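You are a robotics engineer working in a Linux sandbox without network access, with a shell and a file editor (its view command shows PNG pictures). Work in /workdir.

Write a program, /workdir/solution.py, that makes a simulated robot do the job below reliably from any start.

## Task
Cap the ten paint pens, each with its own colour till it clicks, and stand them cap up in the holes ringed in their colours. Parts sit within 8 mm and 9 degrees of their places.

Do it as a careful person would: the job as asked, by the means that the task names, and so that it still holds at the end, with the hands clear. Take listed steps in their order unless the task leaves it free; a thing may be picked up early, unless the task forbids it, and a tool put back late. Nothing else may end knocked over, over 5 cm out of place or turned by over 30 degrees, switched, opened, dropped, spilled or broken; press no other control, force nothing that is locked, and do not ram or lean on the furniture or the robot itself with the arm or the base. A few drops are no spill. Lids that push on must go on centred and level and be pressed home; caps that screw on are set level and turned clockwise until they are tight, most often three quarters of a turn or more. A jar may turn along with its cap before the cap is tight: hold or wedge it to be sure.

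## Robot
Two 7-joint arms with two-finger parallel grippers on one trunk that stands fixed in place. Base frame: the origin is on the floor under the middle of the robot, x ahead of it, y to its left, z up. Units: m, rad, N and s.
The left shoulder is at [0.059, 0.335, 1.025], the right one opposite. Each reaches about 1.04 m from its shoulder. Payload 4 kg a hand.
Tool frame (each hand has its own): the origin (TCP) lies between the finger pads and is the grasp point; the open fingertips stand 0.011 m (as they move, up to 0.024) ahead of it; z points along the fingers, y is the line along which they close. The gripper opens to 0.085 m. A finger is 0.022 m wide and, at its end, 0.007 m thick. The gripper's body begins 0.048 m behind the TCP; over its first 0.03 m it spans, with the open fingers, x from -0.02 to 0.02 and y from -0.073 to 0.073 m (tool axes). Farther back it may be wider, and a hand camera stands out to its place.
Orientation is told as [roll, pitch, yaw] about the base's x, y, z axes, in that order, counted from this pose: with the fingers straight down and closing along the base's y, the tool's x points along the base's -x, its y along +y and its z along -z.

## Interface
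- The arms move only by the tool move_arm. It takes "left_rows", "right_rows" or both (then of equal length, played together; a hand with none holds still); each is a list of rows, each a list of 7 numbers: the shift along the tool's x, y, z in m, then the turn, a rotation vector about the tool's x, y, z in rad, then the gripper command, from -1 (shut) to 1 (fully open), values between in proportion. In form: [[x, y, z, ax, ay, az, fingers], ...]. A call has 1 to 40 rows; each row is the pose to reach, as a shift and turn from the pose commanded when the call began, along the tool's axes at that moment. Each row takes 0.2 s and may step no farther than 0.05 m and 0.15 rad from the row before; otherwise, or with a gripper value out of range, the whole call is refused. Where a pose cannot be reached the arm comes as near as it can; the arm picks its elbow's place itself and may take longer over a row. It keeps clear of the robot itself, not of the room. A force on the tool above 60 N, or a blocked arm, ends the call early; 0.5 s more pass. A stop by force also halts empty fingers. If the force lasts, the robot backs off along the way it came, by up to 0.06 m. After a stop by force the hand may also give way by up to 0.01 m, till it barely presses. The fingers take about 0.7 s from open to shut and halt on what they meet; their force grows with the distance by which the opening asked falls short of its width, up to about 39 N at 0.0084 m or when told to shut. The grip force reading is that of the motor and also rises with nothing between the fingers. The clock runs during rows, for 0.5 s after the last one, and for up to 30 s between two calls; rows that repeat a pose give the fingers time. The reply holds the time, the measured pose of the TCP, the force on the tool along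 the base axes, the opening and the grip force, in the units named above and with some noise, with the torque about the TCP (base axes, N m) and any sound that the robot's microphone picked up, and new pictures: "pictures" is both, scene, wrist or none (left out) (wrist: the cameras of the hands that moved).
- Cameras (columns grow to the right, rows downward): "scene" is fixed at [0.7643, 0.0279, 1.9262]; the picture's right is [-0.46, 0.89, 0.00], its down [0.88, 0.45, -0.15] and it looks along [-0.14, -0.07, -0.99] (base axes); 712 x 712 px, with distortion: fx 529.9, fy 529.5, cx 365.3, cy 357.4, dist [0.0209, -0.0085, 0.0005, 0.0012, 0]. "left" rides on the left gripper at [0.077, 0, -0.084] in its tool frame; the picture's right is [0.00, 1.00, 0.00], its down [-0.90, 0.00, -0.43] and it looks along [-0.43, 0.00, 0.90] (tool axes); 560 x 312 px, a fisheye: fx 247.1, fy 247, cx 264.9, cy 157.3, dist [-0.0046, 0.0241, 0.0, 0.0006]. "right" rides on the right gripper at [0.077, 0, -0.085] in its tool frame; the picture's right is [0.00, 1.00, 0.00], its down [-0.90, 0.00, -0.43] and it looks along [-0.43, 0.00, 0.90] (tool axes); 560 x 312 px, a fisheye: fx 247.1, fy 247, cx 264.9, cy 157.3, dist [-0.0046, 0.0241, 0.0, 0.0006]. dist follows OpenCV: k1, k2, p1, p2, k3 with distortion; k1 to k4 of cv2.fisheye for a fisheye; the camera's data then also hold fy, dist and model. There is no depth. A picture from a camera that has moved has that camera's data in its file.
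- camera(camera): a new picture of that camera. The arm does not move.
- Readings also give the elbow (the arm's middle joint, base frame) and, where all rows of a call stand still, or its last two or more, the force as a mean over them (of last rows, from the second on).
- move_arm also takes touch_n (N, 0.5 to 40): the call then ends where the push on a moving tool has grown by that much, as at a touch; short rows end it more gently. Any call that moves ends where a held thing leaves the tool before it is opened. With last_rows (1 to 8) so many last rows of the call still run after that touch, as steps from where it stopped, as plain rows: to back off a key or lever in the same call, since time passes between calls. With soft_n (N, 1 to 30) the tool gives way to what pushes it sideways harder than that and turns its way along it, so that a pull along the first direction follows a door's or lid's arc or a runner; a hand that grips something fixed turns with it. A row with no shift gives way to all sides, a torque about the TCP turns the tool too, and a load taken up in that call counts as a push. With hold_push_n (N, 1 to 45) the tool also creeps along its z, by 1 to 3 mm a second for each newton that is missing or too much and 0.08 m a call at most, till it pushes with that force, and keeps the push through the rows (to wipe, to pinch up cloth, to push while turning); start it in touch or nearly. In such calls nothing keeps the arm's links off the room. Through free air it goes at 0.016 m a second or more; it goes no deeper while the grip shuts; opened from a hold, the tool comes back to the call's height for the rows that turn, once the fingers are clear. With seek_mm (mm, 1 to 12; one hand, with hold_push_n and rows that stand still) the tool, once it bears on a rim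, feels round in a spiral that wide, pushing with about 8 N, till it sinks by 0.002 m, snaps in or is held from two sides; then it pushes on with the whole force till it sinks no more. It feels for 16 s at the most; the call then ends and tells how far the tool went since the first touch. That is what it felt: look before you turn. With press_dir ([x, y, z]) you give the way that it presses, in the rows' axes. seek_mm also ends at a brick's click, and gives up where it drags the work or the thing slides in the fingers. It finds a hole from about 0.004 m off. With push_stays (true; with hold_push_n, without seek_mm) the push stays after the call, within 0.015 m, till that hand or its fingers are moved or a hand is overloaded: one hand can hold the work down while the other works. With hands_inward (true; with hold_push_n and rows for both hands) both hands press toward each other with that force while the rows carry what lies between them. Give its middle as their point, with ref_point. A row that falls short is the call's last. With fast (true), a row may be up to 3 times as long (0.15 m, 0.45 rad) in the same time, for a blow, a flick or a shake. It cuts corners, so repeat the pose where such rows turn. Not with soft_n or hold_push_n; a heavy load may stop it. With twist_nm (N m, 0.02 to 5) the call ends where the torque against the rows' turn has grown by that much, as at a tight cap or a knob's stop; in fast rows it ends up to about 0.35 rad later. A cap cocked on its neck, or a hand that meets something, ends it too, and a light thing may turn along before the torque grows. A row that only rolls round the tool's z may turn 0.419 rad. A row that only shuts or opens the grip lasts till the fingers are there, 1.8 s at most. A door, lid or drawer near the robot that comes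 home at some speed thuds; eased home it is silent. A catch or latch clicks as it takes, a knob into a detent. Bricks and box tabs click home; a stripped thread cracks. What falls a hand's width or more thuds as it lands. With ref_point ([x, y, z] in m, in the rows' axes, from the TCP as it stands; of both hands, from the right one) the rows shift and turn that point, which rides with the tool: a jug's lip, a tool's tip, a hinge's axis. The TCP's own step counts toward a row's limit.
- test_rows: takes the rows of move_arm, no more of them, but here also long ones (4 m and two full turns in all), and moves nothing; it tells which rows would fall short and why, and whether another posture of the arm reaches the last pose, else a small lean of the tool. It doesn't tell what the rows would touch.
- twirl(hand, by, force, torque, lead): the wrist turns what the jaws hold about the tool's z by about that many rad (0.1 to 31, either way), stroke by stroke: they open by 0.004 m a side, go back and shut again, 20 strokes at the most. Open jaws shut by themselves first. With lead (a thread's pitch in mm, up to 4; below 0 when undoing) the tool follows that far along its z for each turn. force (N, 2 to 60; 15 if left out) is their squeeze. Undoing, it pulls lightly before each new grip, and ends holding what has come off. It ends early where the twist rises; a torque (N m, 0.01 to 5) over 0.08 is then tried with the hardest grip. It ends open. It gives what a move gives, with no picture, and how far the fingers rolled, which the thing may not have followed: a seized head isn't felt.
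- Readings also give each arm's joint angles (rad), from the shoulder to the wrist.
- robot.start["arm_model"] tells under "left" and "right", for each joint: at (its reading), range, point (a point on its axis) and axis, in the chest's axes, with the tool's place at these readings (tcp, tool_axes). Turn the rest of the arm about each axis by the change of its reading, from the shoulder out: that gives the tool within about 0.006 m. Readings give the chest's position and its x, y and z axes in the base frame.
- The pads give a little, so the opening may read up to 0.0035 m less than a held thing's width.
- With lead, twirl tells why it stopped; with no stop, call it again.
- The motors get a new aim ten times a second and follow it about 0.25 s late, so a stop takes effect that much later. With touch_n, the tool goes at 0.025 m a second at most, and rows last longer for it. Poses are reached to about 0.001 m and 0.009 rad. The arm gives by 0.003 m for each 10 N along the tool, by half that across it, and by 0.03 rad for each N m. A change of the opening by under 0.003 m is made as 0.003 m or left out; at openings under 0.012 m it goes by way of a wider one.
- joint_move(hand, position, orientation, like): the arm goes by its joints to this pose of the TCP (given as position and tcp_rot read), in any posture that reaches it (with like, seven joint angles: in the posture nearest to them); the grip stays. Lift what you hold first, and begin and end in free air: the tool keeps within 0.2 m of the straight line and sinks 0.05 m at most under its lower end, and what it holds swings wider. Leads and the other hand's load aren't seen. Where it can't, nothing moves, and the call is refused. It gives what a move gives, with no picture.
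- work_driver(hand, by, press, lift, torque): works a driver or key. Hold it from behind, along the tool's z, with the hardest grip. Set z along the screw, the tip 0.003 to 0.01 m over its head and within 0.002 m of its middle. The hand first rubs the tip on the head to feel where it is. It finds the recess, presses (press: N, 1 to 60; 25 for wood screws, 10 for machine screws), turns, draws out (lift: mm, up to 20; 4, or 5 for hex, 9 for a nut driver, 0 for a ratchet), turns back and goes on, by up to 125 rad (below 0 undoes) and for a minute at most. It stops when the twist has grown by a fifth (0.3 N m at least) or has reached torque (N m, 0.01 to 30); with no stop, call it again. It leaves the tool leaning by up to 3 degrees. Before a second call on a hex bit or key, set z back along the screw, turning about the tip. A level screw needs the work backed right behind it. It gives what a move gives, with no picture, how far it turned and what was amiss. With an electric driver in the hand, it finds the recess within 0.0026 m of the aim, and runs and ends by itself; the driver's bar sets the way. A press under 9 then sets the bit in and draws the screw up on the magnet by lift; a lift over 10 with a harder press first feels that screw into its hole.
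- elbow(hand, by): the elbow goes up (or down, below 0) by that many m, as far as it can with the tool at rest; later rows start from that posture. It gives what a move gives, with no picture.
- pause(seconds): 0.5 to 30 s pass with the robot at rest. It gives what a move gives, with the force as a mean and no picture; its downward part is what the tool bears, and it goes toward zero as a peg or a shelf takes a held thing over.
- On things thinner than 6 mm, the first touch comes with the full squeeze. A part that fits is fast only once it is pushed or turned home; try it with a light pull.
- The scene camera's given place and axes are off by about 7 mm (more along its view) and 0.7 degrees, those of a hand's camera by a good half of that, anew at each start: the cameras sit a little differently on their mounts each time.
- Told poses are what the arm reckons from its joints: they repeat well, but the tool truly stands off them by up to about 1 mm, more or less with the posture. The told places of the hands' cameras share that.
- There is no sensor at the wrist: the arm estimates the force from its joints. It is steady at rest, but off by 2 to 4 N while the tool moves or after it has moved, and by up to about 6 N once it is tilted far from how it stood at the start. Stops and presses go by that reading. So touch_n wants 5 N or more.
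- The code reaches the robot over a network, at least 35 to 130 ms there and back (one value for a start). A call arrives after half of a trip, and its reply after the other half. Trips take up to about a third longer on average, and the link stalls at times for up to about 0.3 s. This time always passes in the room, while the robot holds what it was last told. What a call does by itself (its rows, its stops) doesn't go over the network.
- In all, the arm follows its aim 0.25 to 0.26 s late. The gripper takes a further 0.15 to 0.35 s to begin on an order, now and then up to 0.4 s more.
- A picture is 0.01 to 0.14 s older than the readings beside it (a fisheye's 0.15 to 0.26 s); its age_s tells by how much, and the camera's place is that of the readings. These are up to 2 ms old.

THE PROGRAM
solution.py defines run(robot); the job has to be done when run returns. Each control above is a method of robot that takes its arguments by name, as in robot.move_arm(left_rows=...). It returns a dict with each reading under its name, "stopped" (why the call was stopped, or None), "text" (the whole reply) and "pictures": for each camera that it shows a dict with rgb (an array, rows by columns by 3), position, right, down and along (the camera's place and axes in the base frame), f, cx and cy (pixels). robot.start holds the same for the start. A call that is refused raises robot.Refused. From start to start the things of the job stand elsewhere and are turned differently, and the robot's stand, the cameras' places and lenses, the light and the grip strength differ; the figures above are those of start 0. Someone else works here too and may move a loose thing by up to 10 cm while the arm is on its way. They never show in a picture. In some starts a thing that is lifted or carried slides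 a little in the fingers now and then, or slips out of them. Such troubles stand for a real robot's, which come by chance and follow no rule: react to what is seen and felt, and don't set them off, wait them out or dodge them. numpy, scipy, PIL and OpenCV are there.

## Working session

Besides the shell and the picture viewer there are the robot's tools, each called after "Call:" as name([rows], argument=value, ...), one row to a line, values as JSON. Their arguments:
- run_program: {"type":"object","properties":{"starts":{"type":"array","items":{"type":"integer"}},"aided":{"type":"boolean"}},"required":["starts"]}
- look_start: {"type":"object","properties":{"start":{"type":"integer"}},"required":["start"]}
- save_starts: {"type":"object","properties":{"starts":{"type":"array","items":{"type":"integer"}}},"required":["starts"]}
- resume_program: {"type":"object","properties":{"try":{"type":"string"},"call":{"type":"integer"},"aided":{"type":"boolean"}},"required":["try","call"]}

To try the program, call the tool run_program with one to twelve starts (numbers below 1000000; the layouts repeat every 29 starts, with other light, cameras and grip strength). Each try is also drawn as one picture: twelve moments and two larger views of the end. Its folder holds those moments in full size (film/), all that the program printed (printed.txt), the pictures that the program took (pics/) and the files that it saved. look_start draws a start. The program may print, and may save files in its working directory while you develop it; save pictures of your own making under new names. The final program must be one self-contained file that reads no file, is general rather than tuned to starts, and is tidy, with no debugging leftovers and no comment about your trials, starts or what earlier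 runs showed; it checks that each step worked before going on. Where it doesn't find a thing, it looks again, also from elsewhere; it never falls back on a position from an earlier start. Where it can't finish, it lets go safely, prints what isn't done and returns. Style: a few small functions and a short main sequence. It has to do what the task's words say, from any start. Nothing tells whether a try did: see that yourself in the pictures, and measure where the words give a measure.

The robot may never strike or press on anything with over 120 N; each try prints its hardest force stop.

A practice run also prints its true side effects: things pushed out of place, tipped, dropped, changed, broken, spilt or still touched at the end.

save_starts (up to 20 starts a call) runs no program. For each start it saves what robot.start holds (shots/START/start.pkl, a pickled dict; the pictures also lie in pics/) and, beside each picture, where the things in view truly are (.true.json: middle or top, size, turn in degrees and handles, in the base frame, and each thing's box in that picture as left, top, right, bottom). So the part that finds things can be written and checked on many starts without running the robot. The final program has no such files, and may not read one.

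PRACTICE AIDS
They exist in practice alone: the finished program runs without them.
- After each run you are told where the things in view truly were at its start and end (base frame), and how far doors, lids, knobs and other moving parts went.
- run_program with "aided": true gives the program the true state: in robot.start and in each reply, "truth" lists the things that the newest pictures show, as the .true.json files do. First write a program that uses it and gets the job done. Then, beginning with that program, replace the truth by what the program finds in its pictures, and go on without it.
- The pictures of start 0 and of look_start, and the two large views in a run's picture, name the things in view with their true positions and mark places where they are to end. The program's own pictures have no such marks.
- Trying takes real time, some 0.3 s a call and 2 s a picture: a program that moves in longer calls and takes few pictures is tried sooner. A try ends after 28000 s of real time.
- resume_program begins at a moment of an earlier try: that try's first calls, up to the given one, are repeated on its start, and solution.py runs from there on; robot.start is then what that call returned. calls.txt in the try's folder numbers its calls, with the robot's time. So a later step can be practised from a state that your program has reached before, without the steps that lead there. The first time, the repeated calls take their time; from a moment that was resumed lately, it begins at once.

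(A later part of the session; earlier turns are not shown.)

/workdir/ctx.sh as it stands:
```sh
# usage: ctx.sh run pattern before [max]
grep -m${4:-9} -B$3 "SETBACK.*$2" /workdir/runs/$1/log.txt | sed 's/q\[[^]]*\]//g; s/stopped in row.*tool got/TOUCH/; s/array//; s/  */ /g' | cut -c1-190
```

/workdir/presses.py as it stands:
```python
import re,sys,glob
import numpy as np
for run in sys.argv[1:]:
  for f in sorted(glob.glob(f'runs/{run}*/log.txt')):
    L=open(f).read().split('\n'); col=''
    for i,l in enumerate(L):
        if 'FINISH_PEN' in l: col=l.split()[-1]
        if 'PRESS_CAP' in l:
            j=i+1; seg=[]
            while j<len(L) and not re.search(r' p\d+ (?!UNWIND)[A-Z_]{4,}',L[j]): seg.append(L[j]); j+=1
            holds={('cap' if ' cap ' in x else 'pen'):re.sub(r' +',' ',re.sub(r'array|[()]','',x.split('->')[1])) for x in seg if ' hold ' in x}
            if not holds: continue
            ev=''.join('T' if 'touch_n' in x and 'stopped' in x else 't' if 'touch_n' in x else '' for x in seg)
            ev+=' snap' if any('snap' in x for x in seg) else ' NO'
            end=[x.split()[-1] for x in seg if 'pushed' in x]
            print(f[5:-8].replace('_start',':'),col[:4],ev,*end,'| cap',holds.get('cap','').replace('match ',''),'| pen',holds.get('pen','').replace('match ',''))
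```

```bash
cd /workdir; for r in runs/014_*; do echo == $r; tail -1 $r/log.txt; grep -c SHORT $r/log.txt; grep -c UNWIND $r/log.txt; grep -c PUT_DOWN $r/log.txt; grep SETBACK $r/log.txt | head -5; done; python3 presses.py 014
```

```text
== runs/014_start12
 4649 1622.5 c1076 p396 END
0
0
4
  289   91.4 c41 p14 SETBACK the green cap slipped from the right hand
 1460  478.1 c303 p80 SETBACK the pink cap slipped from the left hand
 1716  540.5 c339 p98 SETBACK the pink cap is not to be seen
 2006  621.5 c375 p116 SETBACK the pink cap is not to be seen
 2299  705.5 c413 p134 SETBACK the pink cap is not to be seen
== runs/014_start14
 2350  761.1 c500 p126 END
0
0
2
== runs/014_start16
 2490  776.5 c508 p125 END
0
0
3
== runs/014_start17
 2409  795.9 c534 p131 END
0
0
3
== runs/014_start2
 2902  974.4 c635 p150 END
0
0
7
 1744  567.3 c373 p87 SETBACK the yellow cap slipped from the left hand
 2509  817.8 c535 p128 SETBACK the orange cap did not click; it stopped -16 mm short
 2583  842.0 c547 p130 SETBACK the orange cap did not click; it stopped -9 mm short
== runs/014_start21
 2550  851.4 c579 p132 END
0
0
8
== runs/014_start3
 2450  811.1 c516 p130 END
0
0
2
  870  279.8 c162 p44 SETBACK the blue capped pen missed its hole
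  908  291.5 c170 p46 SETBACK the blue capped pen missed its hole
== runs/014_start8
 2382  780.4 c537 p128 END
0
0
4
014:12 gree T snap -5.3 | cap  [-0.4 24.6 85.7] 0.55 true [-0.9, 25.9, -0.6], 59, 60 | pen  [11.6 17.1 -0.1] 0.53 true [12.5, 15.4, -0.3], 60, 60
014:12 teal T snap -6.3 | cap  [-0.7 26.3 86. ] 0.49 true [-1.5, 24.8, -0.8], 45, 44 | pen  [10.5 14.4 -1.1] 0.69 true [12.7, 15.2, 0.1], 45, 46
014:12 yell T snap -2.6 | cap  [-0. 18.3 1.1] 0.98 true [-0.1, 17.1, -0. ], 91, 90 | pen  [-4.5 15. 0.8] 0.63 true [-3. , 14.9, -0.2], 89, 89
014:12 red T snap -1.9 | cap  [ -0.7 18. -177.9] 0.83 true [ 0.2, 18.3, -0.4], 120, 121 | pen  [12.2 16.4 -0.3] 0.49 true [12.7, 15.4, 0.4], 120, 120
014:12 blue T snap -3.8 | cap  [-1.1 19.6 0.2] 0.98 true None | pen  [11.3 16.2 0.6] 0.58 true [12.7, 15.8, -0.8], 90, 90
014:12 brow T snap -7.9 | cap  [ 4.7 20.5 175.9] 0.71 true None | pen  [ 10.6 21.7 -23.8] 0.56 true [10.5, 21.5, 0.7], 120, 120
014:12 purp T snap -2.3 | cap  [ -1. 19.6 -176.8] 0.83 true None | pen  [11.4 15.6 -1. ] 0.47 true [12. , 14.5, -0.1], 120, 120
014:12 oran T snap -2.4 | cap  [ 0. 18.9 179.9] 0.95 true [ 1.4, 18.9, -0.2], 120, 120 | pen  [ 12.4 18.6 -12.3] 0.65 true [13.3, 17.9, -0.2], 120, 120
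014:12 blac T snap -5.1 | cap  [ -10.2 19.4 -179.3] 0.85 true None | pen  [ 11.1 21.7 -20.7] 0.79 true [12.4, 21.9, -0.2], 120, 120
014:14 blue T snap -6.9 | cap  [ 0.2 20.7 3.4] 0.99 true None | pen  [13.6 18.1 -1.4] 0.65 true [14. , 16.9, -0.5], 75, 74
014:14 pink T snap -5.0 | cap  [-0.5 18.2 -2.1] 0.85 true None | pen  [11.8 18.3 -0.6] 0.62 true [12.7, 16.5, 0.1], 76, 76
014:14 gree T snap -5.8 | cap  [ -0.9 21.4 178.9] 0.97 true [-0.7, 19.2, -0.6], 105, 105 | pen  [12.3 16.6 -0.2] 0.60 true [12.5, 15.9, -0.6], 105, 105
014:14 yell T snap -7.4 | cap  [-0.5 20.2 0.2] 0.99 true [-0.3, 19.4, 0.8], 75, 75 | pen  [-3.5 15.4 0.8] 0.75 true [-2.9, 13.8, -0.6], 74, 74
014:14 red T snap -6.6 | cap  [ -1.4 20.4 -176.9] 0.87 true [-1.3, 19.8, -0.7], 105, 108 | pen  [12.8 18.1 1.2] 0.48 true [13.1, 16.6, -0.8], 105, 104
014:14 oran T snap -4.0 | cap  [ 4. 21.2 -4.5] 0.94 true [ 3.5, 20.3, 0. ], 105, 104 | pen  [ 10.9 23.1 -25.4] 0.71 true [10.6, 21.8, 1. ], 105, 105
014:14 teal T snap -2.9 | cap  [ -2.7 21.4 -174.6] 0.65 true [-2.2, 17.3, 0. ], 106, 109 | pen  [12.8 17.8 -0.8] 0.72 true [12.7, 16. , 0.2], 105, 105
014:14 blac T snap -5.8 | cap  [ 0.3 20.8 0.2] 0.83 true None | pen  [ 9.4 25.9 -30.3] 0.57 true [10.2, 24.7, -0.1], 91, 90
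014:14 purp T snap -7.3 | cap  [ 1.7 21.3 -3.1] 0.90 true None | pen  [11.8 18.2 -2. ] 0.65 true [12.9, 16.7, 0.8], 75, 75
014:14 brow T snap -6.9 | cap  [ -1.8 21.9 -178.6] 0.74 true None | pen  [ 10.5 26.4 -35.6] 0.48 true [ 9.8, 25.9, -1.1], 135, 135
014:16 pink T snap -9.3 | cap  [-0.8 24.7 86.2] 0.60 true None | pen  [10.8 16.6 0.5] 0.65 true [11.9, 16.1, -0.5], 60, 60
014:16 oran TTT snap -26.6 | cap  [-0.5 25.2 86.8] 0.76 true [-1.6, 25.3, -1. ], 60, 59 | pen  [ 9.7 21.7 -27.8] 0.67 true [10.6, 22. , -0.1], 60, 59
014:16 blue TT snap -18.1 | cap  [-1. 24.1 78.1] 0.59 true None | pen  [10.2 16.1 0.5] 0.65 true [11.8, 15.2, -0.3], 45, 44
014:16 purp T snap -7.3 | cap  [-0.5 20.1 1.4] 0.93 true None | pen  [11.5 15.9 1.4] 0.62 true [12. , 15.4, -0.4], 75, 75
014:16 red T snap -6.4 | cap  [-0.6 20. 2.5] 0.97 true [-0.8, 18.8, -0.4], 74, 74 | pen  [11.1 15.7 -0.2] 0.61 true [11.6, 14.7, 0.3], 75, 75
014:16 gree T snap -4.1 | cap  [ -1.2 19.8 -179.2] 0.88 true [-1.9, 18.9, -1.1], 120, 121 | pen  [12.2 18.2 -4.1] 0.54 true [12.9, 17. , -0.6], 120, 120
014:16 blac T snap -6.2 | cap  [ -1.6 21.5 -179.5] 0.79 true None | pen  [ 9.9 22.5 -25.3] 0.63 true [10.6, 21.1, 0.7], 120, 120
014:16 yell T snap -6.8 | cap  [ -0.9 20.8 164.7] 0.71 true [-1.1, 19.5, -0.1], 120, 119 | pen  [ 8.6 26.6 -39.1] 0.81 true [ 9.9, 25.8, 0.6], 120, 120
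014:16 brow T snap -11.2 | cap  [ -1.1 19.5 -179.4] 0.77 true None | pen  [ 10.2 31.8 -46.5] 0.62 true [10.3, 31. , 0.1], 120, 120
014:16 teal T snap -4.0 | cap  [ -13. 23.7 -170.9] 0.87 true [-13.9, 22.9, -0. ], 106, 106 | pen  [11.5 16. 0.7] 0.52 true [12.5, 15.4, 0.7], 105, 105
014:17 pink T snap -3.6 | cap  [ -0.5 19. -177.3] 0.84 true None | pen  [13.5 15.9 0.3] 0.73 true [14.1, 15.5, 0.6], 105, 105
014:17 yell T snap -3.7 | cap  [ -0.8 20.4 -177. ] 0.99 true [-0.6, 19.6, -0.5], 105, 105 | pen  [-2.6 15.2 0.7] 0.39 true [-3.2, 15.1, -0.2], 105, 104
014:17 brow T snap -5.5 | cap  [-1.5 21.3 4.3] 0.86 true None | pen  [-4.8 14.3 -0.7] 0.55 true [-3.8, 14.1, 0.1], 60, 60
014:17 blac T snap -2.9 | cap  [ -6.9 20.2 -177.4] 0.78 true None | pen  [-3.4 14.5 0.2] 0.36 true [-1.9, 15.2, 0.1], 105, 105
014:17 red T snap -4.0 | cap  [-1.2 18.5 0.5] 0.93 true [ 0.1, 18.8, 0.2], 75, 75 | pen  [12.3 17.6 -2.9] 0.68 true [13.5, 16.9, 0.4], 75, 75
014:17 purp T snap -5.5 | cap  [ -1.1 18.6 -172.6] 0.82 true None | pen  [13.4 16.8 -4.7] 0.54 true [13.6, 16.3, -0.4], 120, 120
014:17 teal T snap -3.0 | cap  [ -5.4 21.5 179.6] 0.84 true [-5.1, 21.1, -0.2], 104, 105 | pen  [13.7 16.6 0.8] 0.78 true [14.5, 16.1, 0.5], 105, 105
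014:17 gree T snap -3.9 | cap  [ -2.2 17.6 -178.8] 0.92 true [-1.9, 18.7, 0.2], 121, 121 | pen  [13.4 16.9 -4. ] 0.63 true [13. , 17.1, -0.6], 120, 120
014:17 blue T snap -3.1 | cap  [-6.5 21.3 -8.3] 0.98 true None | pen  [12.2 16.8 0.5] 0.59 true [14.3, 16. , -0.4], 90, 90
014:17 oran T snap -2.5 | cap  [-14.5 19.9 4.3] 0.99 true [-13.4, 19.9, -0.4], 90, 89 | pen  [ 7.9 22.8 -32. ] 0.67 true [ 9.5, 23. , 0.4], 90, 90
014:2 gree T snap -4.3 | cap  [-2.6 18.3 0.8] 0.97 true [-1.5, 18.6, -0.4], 75, 75 | pen  [11.9 17.2 -0.2] 0.66 true [13.6, 15.6, 0.6], 75, 74
014:2 blac T snap -3.3 | cap  [-2. 24.6 82.1] 0.71 true None | pen  [ 8.9 19.8 -21.6] 0.53 true [11.6, 21.6, -0.4], 60, 60
014:2 teal T snap -7.0 | cap  [ 0.4 26.1 86.5] 0.75 true [ 0.7, 24.5, 0.8], 60, 59 | pen  [12. 15.3 -0. ] 0.65 true [14.3, 16.1, 0. ], 60, 60
014:2 brow TTT snap -15.5 | cap  [ 0.8 19.8 81.9] 0.69 true None | pen  [-3.6 16.2 0.2] 0.48 true [-2.5, 14.3, 0.1], 60, 60
014:2 purp T snap -2.5 | cap  [ -0.5 19.2 -179.2] 0.91 true None | pen  [11.3 17.7 2.3] 0.49 true [11.9, 16.2, -0.3], 120, 120
014:2 pink T snap -5.1 | cap  [-0.8 19.9 0.4] 0.86 true None | pen  [12.1 15.5 -0.3] 0.59 true [14. , 15.2, -0.4], 75, 75
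014:2 yell T snap -3.1 | cap  [-0.5 20.8 -0.1] 0.93 true [ 1.3, 18.8, -0.2], 90, 89 | pen  [ 8.7 25.1 -31.9] 0.60 true [10.3, 26.6, -0.2], 90, 90
014:2 red T snap -3.2 | cap  [-2. 18.3 7. ] 0.96 true [-0.9, 19.3, -0.1], 76, 74 | pen  [12.2 17.6 -2. ] 0.69 true [13.8, 15.7, 0.5], 76, 76
014:2 oran TTT NO -16.9 | cap  [ -11.7 17.8 -173.1] 0.94 true [-11.3, 18.1, 0.3], 121, 122 | pen  [ 12.8 24.8 -22.9] 0.70 true [12.4, 23.5, 0.2], 120, 120
014:2 oran TTT NO -10.0 | cap  [ -10.4 18. -167.1] 0.89 true [-12. , 18.5, -0. ], 90, 95 | pen  [ 11.7 24.5 -23.6] 0.67 true [11.5, 23.3, 0. ], 90, 91
014:2 oran TT snap -10.8 | cap  [ -12.1 18.2 -168.5] 0.93 true [-11.7, 19.2, -0.3], 131, 134 | pen  [ 13. 25. -23.3] 0.69 true [12.5, 24.5, -0.4], 135, 135
014:2 blue T snap -3.7 | cap  [ -0.4 20.8 -179. ] 0.98 true None | pen  [12.5 16.2 -1.1] 0.71 true [13.3, 16.8, -0.2], 105, 105
014:21 gree T snap -3.9 | cap  [ -0.7 19.2 -179.1] 0.93 true [-1.6, 18.6, -0.4], 120, 121 | pen  [12.3 16.4 0.2] 0.57 true [13.4, 14.7, 0.3], 120, 120
014:21 pink T snap -6.1 | cap  [-0.2 19.3 -2.1] 0.93 true None | pen  [11.3 15.2 -0.1] 0.56 true [12.3, 15.2, -0.4], 90, 90
014:21 blac T snap -3.1 | cap  [-0.5 16.9 -0.8] 0.70 true None | pen  [ 10.4 21.3 -19.5] 0.46 true [10.3, 21.9, -0.2], 105, 105
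014:21 teal T snap -7.3 | cap  [ -0.1 18.5 179. ] 0.75 true [-1. , 17.1, -0.1], 105, 105 | pen  [10.4 16.5 0.2] 0.77 true [10.9, 17. , 0.1], 105, 105
014:21 oran T snap -5.5 | cap  [ -0.3 19.6 178.5] 0.91 true [-1.4, 19.5, -0.2], 105, 105 | pen  [12.7 17. -5.4] 0.65 true [13.6, 16.6, 0.4], 105, 105
014:21 purp T snap -5.9 | cap  [-0.4 18.3 0.1] 0.92 true None | pen  [10.6 16.8 -1. ] 0.59 true [11.4, 15.8, 0.2], 90, 90
014:21 yell T snap -4.1 | cap  [-0.1 17.3 -0.5] 0.96 true [-0.1, 16.9, -0.3], 90, 90 | pen  [-3.6 15.1 0.3] 0.67 true [-3.1, 15.7, -0.8], 90, 90
014:21 blue T snap -5.1 | cap  [ -0.5 19.9 179.6] 0.83 true None | pen  [11.5 14.5 -0.8] 0.72 true [12.4, 15.3, 0.7], 120, 120
014:21 brow T snap -6.9 | cap  [ -0.4 18.8 179.5] 0.63 true None | pen  [ 10.5 22.1 -23.5] 0.57 true [11. , 21.3, 1.1], 120, 120
014:21 red T snap -6.9 | cap  [ 0.3 18.6 -0.2] 0.92 true [-0.3, 19.7, 0.2], 90, 90 | pen  [12.3 16.9 -1. ] 0.60 true [13. , 15.9, 0.1], 90, 90
014:3 brow T snap -9.3 | cap  [-0.2 24.5 87.4] 0.54 true None | pen  [ -1.2 20.2 -150.3] 0.44 true [-0.1, 18.6, -0.1], 60, 60
014:3 gree T snap -8.1 | cap  [11.1 18.4 0.3] 0.95 true [12. , 19.4, -1. ], 90, 90 | pen  [11.1 15.8 -0.5] 0.65 true [12. , 15.2, -1. ], 89, 90
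014:3 blue T snap -3.9 | cap  [ -0.5 20.2 -174.7] 0.90 true None | pen  [10.9 15. -0.1] 0.75 true [11.4, 16.1, -0. ], 120, 120
014:3 yell T snap -9.6 | cap  [ 4.4 19.8 -179.5] 0.97 true [ 4.1, 18.9, -1. ], 105, 105 | pen  [ 10.1 21.9 -25.8] 0.81 true [10.2, 22.9, 0.8], 105, 105
014:3 oran T snap -7.3 | cap  [ 0.5 18.6 -175. ] 0.88 true [ 0.6, 19.4, -0.7], 120, 120 | pen  [ 11.9 19.5 -15.7] 0.62 true [11.7, 19.1, 1.1], 120, 120
014:3 purp T snap -7.9 | cap  [ 0.2 18.3 -0.2] 0.93 true None | pen  [11.5 16.4 -0.2] 0.63 true [13.1, 14.9, -0.5], 90, 90
014:3 red T snap -8.1 | cap  [-0.4 17.9 -0. ] 0.94 true [ 0.5, 19. , -0.5], 90, 90 | pen  [11.3 17.1 0. ] 0.67 true [12.5, 15.4, -0.6], 90, 90
014:3 teal T snap -9.3 | cap  [ -0.5 20.2 179. ] 0.87 true [-0.2, 19.4, -0.1], 105, 105 | pen  [12.1 13.7 -0.9] 0.73 true [12.2, 15. , 0.5], 105, 105
014:3 blac T snap -6.7 | cap  [ 6.9 20.9 -1.1] 0.73 true None | pen  [11.7 17. -6.8] 0.49 true [12.7, 17.8, -1. ], 90, 90
014:3 pink T snap -7.5 | cap  [ 0.7 20.4 -179.6] 0.80 true None | pen  [13.1 14.3 -0.4] 0.74 true [12.6, 16.3, 0.2], 105, 105
014:8 pink T snap -4.0 | cap  [ 0.6 18.9 5.4] 0.93 true None | pen  [11.3 17.2 -0.2] 0.63 true [11.9, 15.9, -0.3], 75, 75
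014:8 oran T snap -3.5 | cap  [-0.3 19.2 0.6] 0.94 true [-0.5, 19.5, 0.3], 90, 90 | pen  [ 11.6 20.1 -12.3] 0.67 true [12.1, 19.6, 0.5], 90, 90
014:8 gree T snap -2.2 | cap  [ -1.6 20.7 -179.3] 0.89 true [-1.2, 19.8, 0.1], 105, 106 | pen  [11.5 15.3 0. ] 0.55 true [12.3, 15.3, -0.4], 105, 105
014:8 red TTT snap -16.8 | cap  [ 0.5 23.8 84.9] 0.58 true [-0.4, 24.4, 0.5], 60, 60 | pen  [12.2 16.1 -2.1] 0.53 true [13.4, 16. , 0.7], 60, 61
014:8 brow TTT snap -20.4 | cap  [ 0.2 23.9 85.1] 0.71 true None | pen  [ 12.5 25.5 -37.5] 0.49 true [10.1, 26. , 0.2], 60, 63
014:8 blue T snap -5.5 | cap  [ 0.6 25.2 88.2] 0.78 true None | pen  [10.5 14.9 -0.1] 0.57 true [12.4, 15.4, 0.1], 60, 60
014:8 teal T snap -5.0 | cap  [ 0.9 19.7 -179.3] 0.91 true [-0.2, 19. , 0.5], 105, 106 | pen  [11.8 16.6 -0.6] 0.73 true [12.9, 15.7, -0.3], 105, 105
014:8 yell T snap -3.0 | cap  [-4.7 21.1 2.5] 0.98 true [-6.1, 21.3, 0.6], 90, 90 | pen  [-4.4 14.7 -0.7] 0.68 true [-4.1, 14.3, 0. ], 90, 91
014:8 blac T snap -3.8 | cap  [ 0.1 19.1 1.1] 0.77 true None | pen  [ 9.5 20.6 -18. ] 0.44 true [11.7, 19.8, 0. ], 90, 89
014:8 purp T snap -3.8 | cap  [ -8.1 19.2 176.8] 0.84 true None | pen  [11.5 16.1 -1.2] 0.58 true [12.2, 15.4, 0.1], 105, 105
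```

```bash
cd /workdir && bash ctx.sh 014_start12 slipped 26 2
```

```text
 195 37.8 c26 p12 find green cap [ 623.9 -312.7 786. 137.6 90. ] match 0.88 err [-1.1 0.3 0. ]
 198 37.8 c26 p12 find teal cap [561.1 393.2 786. 25.4 90. ] match 0.91 err [ 0.1 0.2 -0. ]
 201 37.8 c26 p12 find blue cap [541.8 480.5 768.5 65.7 -0. ] match 0.99 err None
 203 37.8 c26 p12 find purple cap [ 518.6 -178.1 768.5 78.7 0. ] match 0.97 err None
 205 37.8 c26 p12 find pink cap [523.5 291.1 768.5 90.2 0. ] match 0.99 err None
 209 37.8 c26 p12 find brown cap [ 572.1 -353.6 774.5 142.3 -0. ] match 0.83 err None
 211 37.8 c26 p12 find black cap [726.8 456.2 768.5 87.9 -0. ] match 0.82 err None
 211 37.8 c26 p12 mounts [ 2.5 -1.4 1. 1.1 11. 9.3 0.4 -1. 2.1 -9.3 -0.1 -0.1 -0.6 3.7 3.6 12.8 -5.7 -4.7] rms 0.39 [7, 8, 10, 10, 7, 7, 5, 8, 9, 10, 9]
 217 37.8 c26 p12 FINISH_PEN green
 218 37.8 c26 p12 GRASP left pen 
 245 69.7 c27 p12 mv ELBOW right [ 0.1 0.8 -0.3 1.5 -0.6 0.6 2.8]
 256 76.8 c29 p12 mv 30 l* p[610.5 217.1 865.3] w35.8 F[ 0.2 -0.4 -0.3] r* p[ 638.6 -420.3 998.8] w30.4 F[-0.3 -0.7 -1.2] 
 260 76.8 c30 p13 recheck green pen [622.4 216.6 781. -0. 0. ] match 0.69 err [-0.6 -0.4 -0. ] moved 0.3
 260 76.8 c30 p13 grip left green pen cost 0.0 [12. 15.1 -0. ] tilt 1 open 21.0
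 262 78.9 c31 p13 mv 4 l* p[610.1 217.6 818.6] w21.1 F[ 1. 0.3 -1.1] 
 264 80.3 c32 p13 mv 1 {'touch_n': 8} l* p[610.4 216.7 795.8] w21.1 F[-0.5 -0.8 -0.4] r p[ 638.6 -420.3 998.8] w30.4 F[-0.6 -0.9 -1.5] 
 266 81.5 c33 p13 mv 1 l* p[610.4 216.8 795.8] w14.7 F[ 0.8 -1. -1.7] 
 268 82.9 c34 p13 mv 4 l* p[610.1 217.9 876.2] w14.7 F[ 1.1 -0.8 -1.4] 
 268 82.9 c34 p13 GRASP right cap 
 274 85.8 c36 p13 mv 9 l* p[ 637.1 419.9 1000.3] w14.7 F[ 2.1 -0.3 -1. ] r* p[ 620.3 -313.1 880.1] w36.5 F[-0.8 -0.7 1.3] 
 277 85.8 c37 p14 recheck green cap [ 624.9 -313.6 786. 71.8 90. ] match 0.76 err [-0.1 -0.6 0. ] moved 1.4
 277 85.8 c37 p14 grip right green cap cost 0.0 [-0.2 24.1 88.5] tilt 1 open 25.1
 280 87.6 c38 p14 mv 4 r* p[ 624. -313. 832.] w25.3 F[ 0.2 1.2 -0.2] 
 282 89.0 c39 p14 mv 1 {'touch_n': 8} l p[ 637. 419.9 1000.2] w14.7 F[ 1.9 0.1 -1. ] r* p[ 624.1 -314.2 809.8] w25.3 F[-0.4 0.8 -0.4] 
 286 90.2 c40 p14 mv 1 r* p[ 624.6 -313.8 810.3] w16.6 F[-0.5 0.4 -1. ] 
 289 91.4 c41 p14 mv 4 stopped in row 4 (right hand): the held thing left the tool; the commanded pose is now the measured one r* p[ 623.2 -314. 890.4] w0.0 F[-1. 0.6 0. ] 
 289 91.4 c41 p14 SETBACK the green cap slipped from the right hand
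--
 1376 447.3 c280 p77 mv 4 r* p[ 609.4 -137.9 876.6] w14.7 F[0.6 1. 0.4] 
 1376 447.3 c280 p77 GRASP left cap 
 1383 450.6 c282 p77 mv 11 l* p[519.1 291.5 854.6] w36.5 F[ 1.3 -0.1 -1.6] r* p[ 637. -420.2 999.6] w14.7 F[ 1.3 0.4 -2.1] 
 1386 450.6 c283 p78 recheck pink cap [524.4 291.5 768.5 90.8 0. ] match 1.00 err None moved 1.0
 1386 450.6 c283 p78 grip left pink cap cost 0.4 [ 4.5 16.1 -0. ] tilt 1 open 46.4
 1389 452.3 c284 p78 mv 4 l* p[519.2 291.3 806.4] w46.4 F[ 0.9 -0.5 -0.5] 
 1392 453.8 c285 p78 mv 1 {'touch_n': 8} l* p[519.2 291.5 784.9] w46.4 F[-0.5 -0.3 0.3] r p[ 636.9 -420.2 999.4] w14.7 F[ 1.9 -0.4 -1.1] 
 1397 455.5 c286 p78 mv 1 l* p[519.3 291.6 785.1] w40.0 F[-0.6 -0.3 -0.4] 
 1401 456.8 c287 p78 mv 4 l* p[518.7 291.6 865.7] w40.0 F[ 1.2 0.3 -1.9] 
 1401 456.8 c287 p78 PUT_DOWN left
 1408 459.3 c289 p78 mv 9 l* p[562.7 519.6 865.6] w40.0 F[ 0.1 -0.9 -0.7] r* p[ 637.4 -420. 999.8] w14.7 F[-0.2 -0.2 0.7] 
 1412 460.7 c290 p78 mv 4 l* p[562.2 519.1 815.2] w40.0 F[-0.2 0.3 -1.6] 
 1415 462.5 c291 p78 mv 1 {'touch_n': 7} l* p[562.4 519.6 785.4] w40.0 F[0.2 0.1 1.1] r p[ 637.4 -419.9 999.8] w14.7 F[-0.1 0.6 0.6] 
 1417 463.6 c292 p78 mv 1 l* p[562.2 519.6 784.1] w51.8 F[ 0.7 -1.2 0. ] 
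 1420 464.8 c293 p78 mv 3 l* p[562.5 520.2 855.3] w51.8 F[ 0. -0.7 -1.9] 
 1420 464.8 c293 p78 GRASP left cap 
 1430 468.9 c295 p78 mv 15 l* p[567. 517.3 855.9] w35.8 F[ 0.7 -1. -2.2] r* p[ 637. -419.7 1000.1] w14.7 F[-0.3 -0.4 -0.1] 
 1431 468.9 c296 p79 recheck pink cap [ 566.6 518.7 768.5 -110.8 0. ] match 0.99 err None moved 0.9
 1431 468.9 c296 p79 grip left pink cap cost 0.0 [ -0. 18.5 -179.9] tilt 0 open 26.5
 1435 470.5 c297 p79 mv 4 l* p[566.9 519.2 809.7] w27.2 F[-0.4 -1.2 -1.9] 
 1439 472.0 c298 p79 mv 1 {'touch_n': 8} l* p[566.4 519. 786.2] w27.2 F[-0.4 0.5 0.7] r p[ 637. -419.7 1000.1] w14.7 F[ 0. -0.2 0.2] 
 1442 473.4 c299 p79 mv 1 l* p[566.3 519.1 787. ] w16.6 F[ 0. -0.2 0.6] 
 1446 474.9 c300 p79 mv 4 l* p[567.1 519.1 867.2] w16.6 F[-0.7 -0.5 -1.6] 
 1450 474.9 c301 p80 mouth dark 0.35 0.00 [ -0.2 18.5 -180. ]
 1450 474.9 c301 p80 PRESS_CAP right left
 1460 478.1 c303 p80 mv 24 stopped in row 12 (left hand): the held thing left the tool; the commanded pose is now the measured one thud, thud, thud, thud l* p[ 562.1 87.1 1041.5] w0.0 F[ 2.3
 1460 478.1 c303 p80 SETBACK the pink cap slipped from the left hand
```

```bash
cd /workdir && grep -l "left the tool" runs/*/log.txt; grep "left the tool" runs/*/log.txt | sed 's/q\[[^]]*\]//g; s/the held thing left the tool; the commanded pose is now the measured one//; s/  */ /g' | cut -c1-220; ls runs | tr '\n' ' '
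```

```text
runs/009_start0/log.txt
runs/010_start25/log.txt
runs/011_start3/log.txt
runs/011_start5/log.txt
runs/013_start0/log.txt
runs/013_start3/log.txt
runs/013_start8/log.txt
runs/013_start9/log.txt
runs/014_start12/log.txt
runs/014_start2/log.txt
runs/009_start0/log.txt: 168 73.5 c35 p15 mv 1 stopped in row 1 (left hand): l* p[ 685.5 20.5 1049.8] w0.0 F[ 2.6 3.9 -1.1] 
runs/010_start25/log.txt: 284 147.0 c78 p27 mv 12 stopped in row 9 (right hand): thud l* p[ 666.7 21.8 1041. ] w14.8 F[-0.3 0.7 -1.6] r* p[ 710.5 -194.9 1012.9] w0.0 F[1.1 1.6 0.6] 
runs/011_start3/log.txt: 456 170.5 c74 p25 mv 10 stopped in row 7 (right hand): r* p[ 608.8 0.5 1056.2] w0.0 F[-1.3 -2.7 3.6] 
runs/011_start5/log.txt: 1388 640.9 c375 p126 mv 4 stopped in row 3 (left hand): l* p[650.1 458.4 837.7] w0.0 F[-0.6 0.3 1.7] 
runs/013_start0/log.txt: 3387 842.3 c949 p85 mv 4 stopped in row 4 (right hand): thud r* p[ 776.2 -197. 871.8] w0.0 F[1. 1.1 0.4] 
runs/013_start3/log.txt: 3578 971.5 c848 p95 mv 1 stopped in row 1 (right hand): r* p[ 477.6 -365.5 798.2] w0.0 F[-1.1 0. 1.8] 
runs/013_start3/log.txt: 3683 1019.8 c868 p102 mv 1 stopped in row 1 (right hand): r* p[ 483. -366.7 798.3] w0.0 F[-0.6 -0.9 1.6] 
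runs/013_start8/log.txt: 3270 506.2 c716 p37 mv 18 stopped in row 18 (left hand): thud l* p[559.8 474.5 874.3] w0.0 F[-0.3 0.6 -0.7] r* p[ 631.3 -420. 1000.5] w14.9 F[ 0. -0.1 1.5] 
runs/013_start9/log.txt: 2945 647.6 c790 p47 mv 13 stopped in row 7 (right hand): thud l* p[ 601.8 167.2 1018.9] w14.8 F[-2.4 0.7 1. ] r* p[ 611.1 -174.2 992.9] w0.0 F[ 0.5 1.5 -0.2] 
runs/014_start12/log.txt: 289 91.4 c41 p14 mv 4 stopped in row 4 (right hand): r* p[ 623.2 -314. 890.4] w0.0 F[-1. 0.6 0. ] 
runs/014_start12/log.txt: 1460 478.1 c303 p80 mv 24 stopped in row 12 (left hand): thud, thud, thud, thud l* p[ 562.1 87.1 1041.5] w0.0 F[ 2.3 0.1 -2.4] r* p[ 655.5 -200.9 1022. ] w14.7 F[ 0.1 -0.8 0. ] 
runs/014_start2/log.txt: 1744 567.3 c373 p87 mv 13 stopped in row 9 (left hand): l* p[ 650.8 146.7 1010.6] w0.0 F[ 0.9 0.2 -0.7] r* p[ 659. -76.2 1028.9] w14.8 F[-0.5 -2.1 -1.2] 
003_start27 004_start0 005_start0 006_start0 007_start0 008_start11 008_start13 008_start15 008_start19 008_start20 008_start24 008_start25 008_start26 008_start27 008_start4 009_start0 009_start13 009_start25 010_start0 010_start11 010_start13 010_start25 011_start1 011_start11 011_start2 011_start25 011_start3 011_start5 011_start6 011_start7 012_start0 013_start0 013_start10 013_start12 013_start2 013_start3 013_start4 013_start8 013_start9 014_start12 014_start14 014_start16 014_start17 014_start2 014_start21 014_start3 014_start8 
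```

```bash
cd /workdir && bash ctx.sh 014_start2 slipped 16 2; grep -A45 "yellow cap slipped" runs/014_start2/log.txt | grep -v "   mv" | grep -i "yellow\|SURVEY\|PUT\|GRASP" | cut -c1-150
```

```text
 1690 548.3 c359 p85 mv 9 l* p[691.2 428.4 864.7] w39.9 F[0.3 0.2 1.4] r* p[ 682.4 -419.5 1000.6] w14.8 F[-1. -2. -0.5] 
 1694 549.7 c360 p85 mv 4 l* p[691.8 428.1 815.4] w39.9 F[-1.2 1.5 1.1] 
 1699 551.6 c361 p85 mv 1 {'touch_n': 7} l* p[690.6 428. 784. ] w39.9 F[-0.5 -0.1 4.9] r p[ 682.1 -419.9 1000.7] w14.8 F[-1.1 -1.7 -0.3] 
 1703 553.2 c362 p85 mv 1 l* p[690.6 428.1 782.7] w52.1 F[ 0. -1. 1.1] 
 1706 554.4 c363 p85 mv 3 l* p[690.6 427.9 852.7] w52.1 F[-0.8 0.7 1.5] 
 1706 554.4 c363 p85 GRASP left cap 
 1716 558.6 c365 p85 mv 15 l* p[686. 430.3 857. ] w36.1 F[0.6 0.5 2. ] r* p[ 682.2 -419.9 999.5] w14.8 F[-1.7 -1.8 0.4] 
 1718 558.6 c366 p86 recheck yellow cap [ 684.4 429.9 768.5 -110.6 0. ] match 0.99 err [-0.6 -0.1 0.5] moved 1.5
 1718 558.6 c366 p86 grip left yellow cap cost 0.0 [ 0. 18.5 179.9] tilt 0 open 26.5
 1722 560.3 c367 p86 mv 4 l* p[684.8 429.4 808.7] w25.8 F[-0.1 0.1 0.7] 
 1725 561.8 c368 p86 mv 1 {'touch_n': 8} l* p[683.9 429.7 787.3] w25.8 F[-0.5 1.2 1. ] r p[ 682.2 -419.9 999.5] w14.8 F[-1.5 -1.8 0.2] 
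 1728 563.0 c369 p86 mv 1 l* p[683.9 429.7 787.3] w16.7 F[-0.2 2.2 1.7] 
 1732 564.5 c370 p86 mv 4 l* p[683.4 430.1 867.4] w16.7 F[ 0.7 -0.6 1.1] 
 1734 564.5 c371 p87 mouth dark 0.03 0.00 [ 0.4 18.8 -0.1]
 1734 564.5 c371 p87 PRESS_CAP right left
 1744 567.3 c373 p87 mv 13 stopped in row 9 (left hand): the held thing left the tool; the commanded pose is now the measured one l* p[ 650.8 146.7 1010.6] w0.0 F[ 0.9 0.2 -0.7] r* p[ 659. -
 1744 567.3 c373 p87 SETBACK the yellow cap slipped from the left hand
 1744  567.3 c373 p87 SETBACK the yellow cap slipped from the left hand
 1744  567.3 c373 p87 FINISH_PEN yellow
 1744  567.3 c373 p87 SURVEY
 1801  576.6 c385 p93   find yellow cap None match 0.00 err None
 1802  576.6 c385 p93 SURVEY
 1888  599.3 c397 p99   find yellow cap [848.8 149.3 768.5  92.5  -0. ] match 0.82 err [ 0.8 -2.7 -2.5]
 1889  599.3 c397 p99 GRASP left cap 
 1935  618.2 c400 p100   recheck yellow cap [847.6 151.6 768.5  91.4   0. ] match 0.73 err [-0.4 -0.4 -2.5] moved 2.6
 1935  618.2 c400 p100   grip left yellow cap cost 0.8 [ 0.7 17.8 -0. ] tilt 23 open 51.5
 1960  626.9 c404 p100 PUT_DOWN left
 1983  635.6 c410 p100 GRASP left cap 
```

View /workdir/runs/014_start12/film.png

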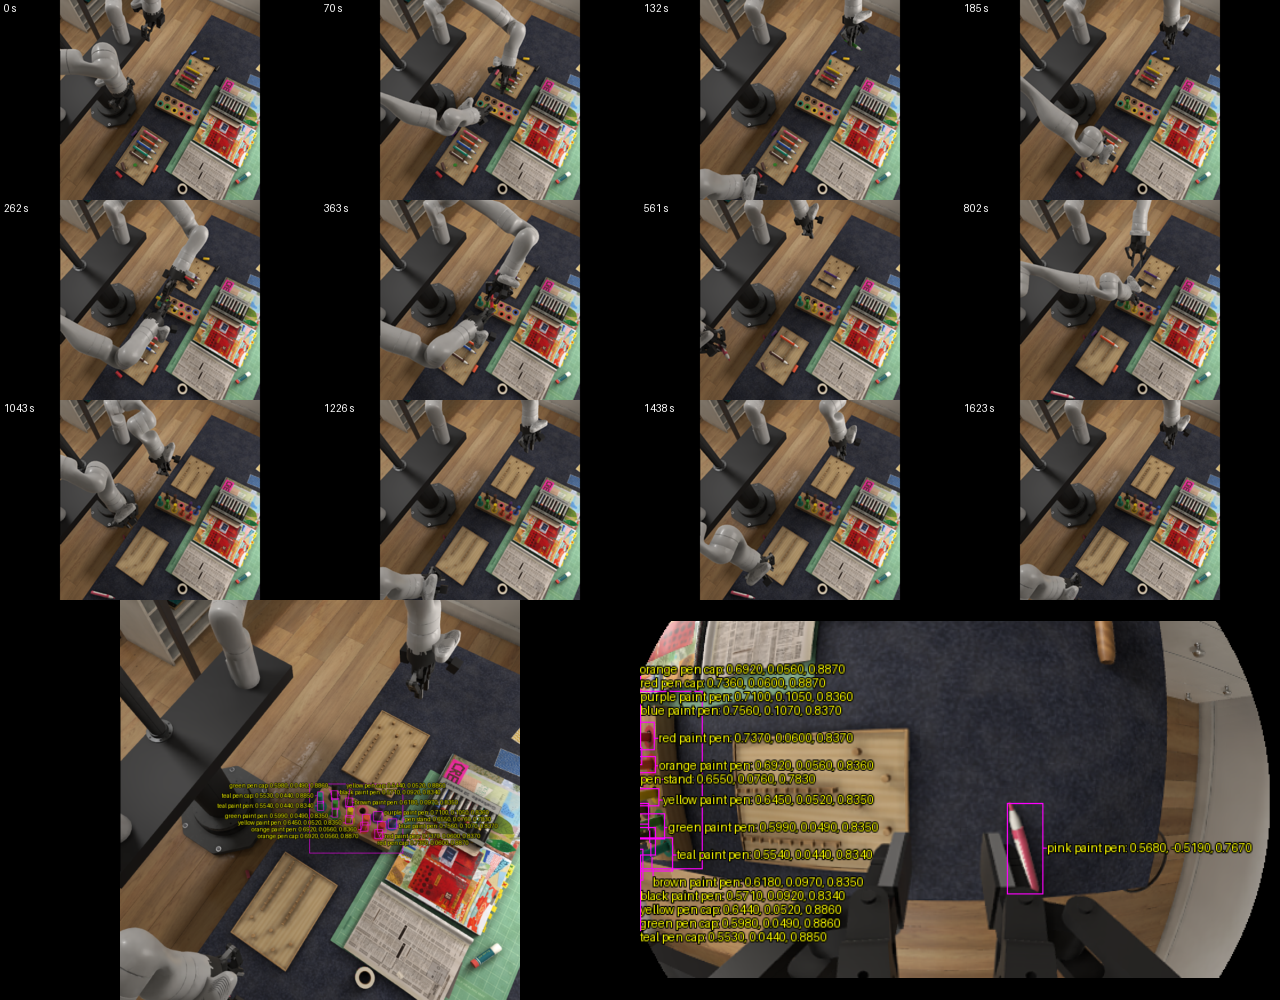

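```bash
cd /workdir && cat holds.py; python3 holds.py 014 | tail -50
```

```text
import re,sys,glob
import numpy as np
np.set_printoptions(suppress=True,precision=1,linewidth=200)
rows=[]
for run in sys.argv[1:]:
  for f in sorted(glob.glob(f'runs/{run}*/log.txt')):
    col=tag=''
    for l in open(f):
        if 'FINISH_PEN' in l: col=l.split()[-1]
        m=re.search(r' p\d+ (PRESS_CAP|HAND_OVER|STAND_PEN)',l)
        if m: tag=m[1][:5]
        m=re.search(r' p(\d+) +hold (\w+) (cap|pen|capped pen) \[(.*?)\] -> \[(.*?)\] match (\S+) true \(array\(\[(.*?)\]\), (\d+), (\d+)',l)
        if m:
            b,a=(np.array(m[k].split(),float) for k in(4,5)); t=np.array(m[7].split(','),float)
            rows.append((f[5:-8].replace('_start',':'),m[1],col,tag,m[3],b,a,t,float(m[6]),int(m[8])-int(m[9])))
print(len(rows))
for kind in('cap','pen','capped pen'):
  for tag in('PRESS','HAND_','STAND'):
    R=[r for r in rows if r[4]==kind and r[3]==tag]
    if R:
        e=np.array([np.r_[r[6][:2]-r[7][:2],r[9]] for r in R]); print(kind,tag,len(R),'median',np.median(e,0),'p90',np.percentile(abs(e-np.median(e,0)),90,0),'max',abs(e).max(0))
for r in rows:
    eb=np.linalg.norm(r[5][:2]-r[7][:2]); ea=np.linalg.norm(r[6][:2]-r[7][:2])
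    if eb>5 or ea>4.5 or abs(r[9])>4 or abs((r[5][2]-r[6][2]+180)%360-180)>7: print(*r[:5],r[5],'->',r[6],'true',r[7][:2],r[8],'tilt err',r[9],'BAD'*int(ea>4.5 or abs(r[9])>4))
291
cap PRESS 42 median [-0.1  0.4  0. ] p90 [1.2 1.5 1.9] max [1.8 4.1 5. ]
pen PRESS 81 median [-0.8  0.5  0. ] p90 [1.3 1.3 1. ] max [2.7 2.  3. ]
pen HAND_ 8 median [-1.2  0.7  0. ] p90 [0.6 1.5 1. ] max [2.  2.3 1. ]
capped pen HAND_ 79 median [-0.9  0.5  0. ] p90 [1.7 1.8 2. ] max [2.7 3.3 8. ]
capped pen STAND 81 median [0.2 0.4 0. ] p90 [1.6 1.8 1. ] max [2.5 2.9 1. ]
014:16 30 orange HAND_ capped pen [  9.7  21.7 -27.8] -> [  6.1  21.5 -29. ] true [ 4.9 20.1] 0.76 tilt err -3 
014:17 45 brown HAND_ capped pen [-4.8 14.3 -0.7] -> [-3.5 11.4 -4.6] true [-3.2 14.1] 0.59 tilt err -5 BAD
014:17 129 orange STAND capped pen [-33.1  61.7  54.8] -> [-27.5  65.3  60.8] true [-26.9  66.2] 0.8 tilt err 0 
014:2 31 black HAND_ capped pen [  8.9  19.8 -21.6] -> [ 12.7  19.5 -29.3] true [12.1 20.8] 0.52 tilt err -8 BAD
014:2 130 orange PRESS cap [ -11.7   17.8 -173.1] -> [ -10.4   18.  -167.1] true [-12.   18.5] 0.89 tilt err -5 BAD
```

```bash
cd /workdir && for r in 009_start0 010_start25 011_start3 011_start5 013_start0 013_start8 013_start9; do echo == $r; grep -m1 -B14 "left the tool" runs/$r/log.txt | sed 's/q\[[^]]*\]//g; s/the held thing left the tool; the commanded pose is now the measured one//; s/F\[[^]]*\]//g; s/  */ /g' | grep -v "SHORT" | tail -9 | cut -c1-150; done
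```

```text
== 009_start0
 141 63.4 c28 p13 PRESS_CAP right left
 148 66.5 c29 p13 mv 11 l* p[ 702.2 121.7 1041.7] w14.8 r* p[ 642.6 -9.7 1033. ] w14.8 
 152 66.5 c31 p15 hold left cap [ 0.8 21.4 4.5] -> [-1.6 25.6 -0.1] match 0.96 err None
 152 66.5 c31 p15 hold right pen [11.6 15. 2.9] -> [11.4 15.1 2.2] match 0.50 err [-1. 0.3 -0.9]
 152 66.5 c31 p15 meet cost 0.0 roll 270 [-49.8 25.4 4.5] pen [ 656. 0.3 1024.1 0.4 14.4]
 156 68.7 c32 p15 mv 5 l* p[ 745.1 20.9 1064. ] w14.8 
 161 70.8 c33 p15 mv 1 {'touch_n': 8} l* p[ 708.8 21. 1054.1] w14.4 r p[ 642.6 -9.7 1032.9] w14.8 
 165 72.5 c34 p15 mv 1 {'touch_n': 25} snap l* p[ 691.8 26. 1051.3] w9.6 r p[ 635. -7.8 1029.5] w14.8 
 168 73.5 c35 p15 mv 1 stopped in row 1 (left hand): l* p[ 685.5 20.5 1049.8] w0.0 
== 010_start25
 266 138.3 c72 p26 find orange cap [ 813.5 -532.9 768.5 -177.8 -0. ] match 0.95 err [0.5 1.1 0.5]
 267 138.3 c72 p26 grip right orange cap cost 0.7 [ 3.5 2.7 19.5 -3.7] gap 3.7 open 21.2
 269 140.2 c73 p26 mv 4 r* p[ 795.4 -536.7 808.9] w21.6 
 271 141.6 c74 p26 mv 1 {'touch_n': 8} l p[ 638.2 419.8 1049.2] w14.8 r* p[ 803.4 -533.9 789.4] w21.6 
 273 142.8 c75 p26 mv 1 r* p[ 803.6 -533.8 789.8] w16.8 
 277 144.2 c76 p26 mv 4 r* p[ 783.3 -538.8 866.4] w16.8 
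 279 144.2 c77 p27 mouth dark 1.22 1.18 [ 2.3 23.4 -19.5]
 279 144.2 c77 p27 PRESS_CAP left right
 284 147.0 c78 p27 mv 12 stopped in row 9 (right hand): thud l* p[ 666.7 21.8 1041. ] w14.8 r* p[ 710.5 -194.9 1012.9] w0.0 
== 011_start3
 420 156.1 c67 p23 PRESS_CAP left right
 428 159.8 c68 p23 mv 15 l* p[ 629.8 35. 1040.1] w15.2 r* p[ 545. -157.6 1053.3] w16.0 
 434 159.8 c70 p25 hold left pen [ -12.5 23.4 -102.9] -> [ 7.3 9.9 -129.3] match 0.19 true (array([ 7.3, 10.1, -0.4]), 98, 99)
 434 159.8 c70 p25 hold right cap [-16.4 8.8 132.9] -> [-19.3 15.8 126.4] match 0.35 true None
 434 159.8 c70 p25 meet cost 1.8 roll 270 [ 18.1 46. 132.9] pen [ 634. 24.1 1036.5 -146.5 -9.1]
 442 163.8 c71 p25 mv 8 r* p[ 554.4 -36.8 1045. ] w16.0 
 446 166.2 c72 p25 mv 1 {'touch_n': 9} stopped in row 1 (right hand): the force on the tool changed by as much as was asked; the commanded pose now li
 450 168.4 c73 p25 mv 8 r* p[ 580.3 -18.9 1050. ] w16.0 
 456 170.5 c74 p25 mv 10 stopped in row 7 (right hand): r* p[ 608.8 0.5 1056.2] w0.0 
== 011_start5
 1372 632.9 c369 p125 mv 4 r* p[ 621.2 -261.4 875.6] w14.8 
 1372 632.9 c369 p125 PICK left cap
 1376 635.5 c370 p125 mv 9 l* p[649.1 475.8 854.7] w36.0 r* p[ 633.8 -419.9 1000. ] w14.8 
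 1378 635.5 c371 p126 recheck blue cap [649. 438.3 768.5 0. -0. ] match 1.00 err None moved 1.1
 1378 635.5 c371 p126 grip left blue cap cost 1.4 [ -0.1 0.6 0. -22.8] gap 3.1 open 20.6
 1381 637.3 c372 p126 mv 4 l* p[648.4 455.9 810.7] w20.9 
 1383 638.7 c373 p126 mv 1 {'touch_n': 8} l* p[649.8 447. 790.1] w20.9 r p[ 633.8 -419.9 999.9] w14.8 
 1386 639.9 c374 p126 mv 1 l* p[649.8 447.3 791.3] w15.3 
 1388 640.9 c375 p126 mv 4 stopped in row 3 (left hand): l* p[650.1 458.4 837.7] w0.0 
== 013_start0
 3366 832.7 c942 p84 mv 4 l* p[661.1 189.8 876. ] w15.2 
 3366 832.7 c942 p84 PICK right cap
 3374 836.5 c944 p84 mv 13 l* p[ 692.3 419.4 1000.5] w15.2 r* p[ 771.5 -194.1 861.5] w35.6 
 3375 836.5 c945 p85 recheck green cap [ 783.6 -181. 768.5 109.2 -0. ] match 0.80 err [ 0.6 -1. 0.5] moved 1.7
 3375 836.5 c945 p85 grip right green cap cost 3.3 [-13. 0.7 0.3 -8.5] gap 1.6 open 20.5
 3378 838.3 c946 p85 mv 4 r* p[ 781.6 -195.8 812.6] w20.8 
 3381 839.8 c947 p85 mv 1 {'touch_n': 8} l p[ 692.2 419.4 1000.6] w14.8 r* p[ 784.6 -194.4 791.9] w20.8 
 3383 840.9 c948 p85 mv 1 r* p[ 785. -194.4 792.3] w15.2 
 3387 842.3 c949 p85 mv 4 stopped in row 4 (right hand): thud r* p[ 776.2 -197. 871.8] w0.0 
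== 013_start8
 3245 496.7 c709 p36 mv 15 l* p[500.1 353.4 858.8] w36.3 r* p[ 630.8 -420.3 999.3] w14.9 
 3247 496.7 c710 p37 recheck teal cap [525.9 354. 768.5 90. 0. ] match 0.99 err [-0.1 1. 0.5] moved 0.8
 3247 496.7 c710 p37 grip left teal cap cost 2.0 [ -0.2 -0.3 0. -15.9] gap 2.5 open 20.5
 3250 498.3 c711 p37 mv 4 l* p[512.8 353.9 813.2] w20.5 
 3252 499.8 c712 p37 mv 1 {'touch_n': 8} l* p[519.7 353.6 792. ] w20.5 r p[ 630.8 -420.3 999.3] w14.9 
 3255 500.9 c713 p37 mv 1 l* p[519.2 353.3 792.8] w15.2 
 3258 502.2 c714 p37 mv 4 l* p[503.1 353.9 870.1] w13.9 
 3258 502.2 c714 p37 PUT_DOWN left
 3270 506.2 c716 p37 mv 18 stopped in row 18 (left hand): thud l* p[559.8 474.5 874.3] w0.0 r* p[ 631.3 -420. 1000.5] w14.9 
== 013_start9
 2931 639.4 c783 p46 recheck orange cap [ 606.2 -335. 768.5 -0.3 0. ] match 0.96 err [0.2 0. 0.5] moved 0.8
 2931 639.4 c783 p46 grip right orange cap cost 1.1 [-0.2 1.1 0.1 21.1] gap 3.3 open 20.8
 2932 641.1 c784 p46 mv 4 r* p[ 606.1 -351.1 810.4] w20.8 
 2934 642.6 c785 p46 mv 1 {'touch_n': 8} l p[593.1 420.7 998.2] w14.8 r* p[ 605.5 -343.5 789.4] w20.8 
 2936 643.8 c786 p46 mv 1 r* p[ 605.7 -343.1 790.4] w16.0 
 2939 645.2 c787 p46 mv 4 r* p[ 606.3 -365.2 866.2] w16.0 
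 2941 645.2 c788 p47 mouth dark -0.11 0.00 [ 0.5 23.4 0. ]
 2941 645.2 c788 p47 PRESS_CAP left right
 2945 647.6 c790 p47 mv 13 stopped in row 7 (right hand): thud l* p[ 601.8 167.2 1018.9] w14.8 r* p[ 611.1 -174.2 992.9] w0.0 
```

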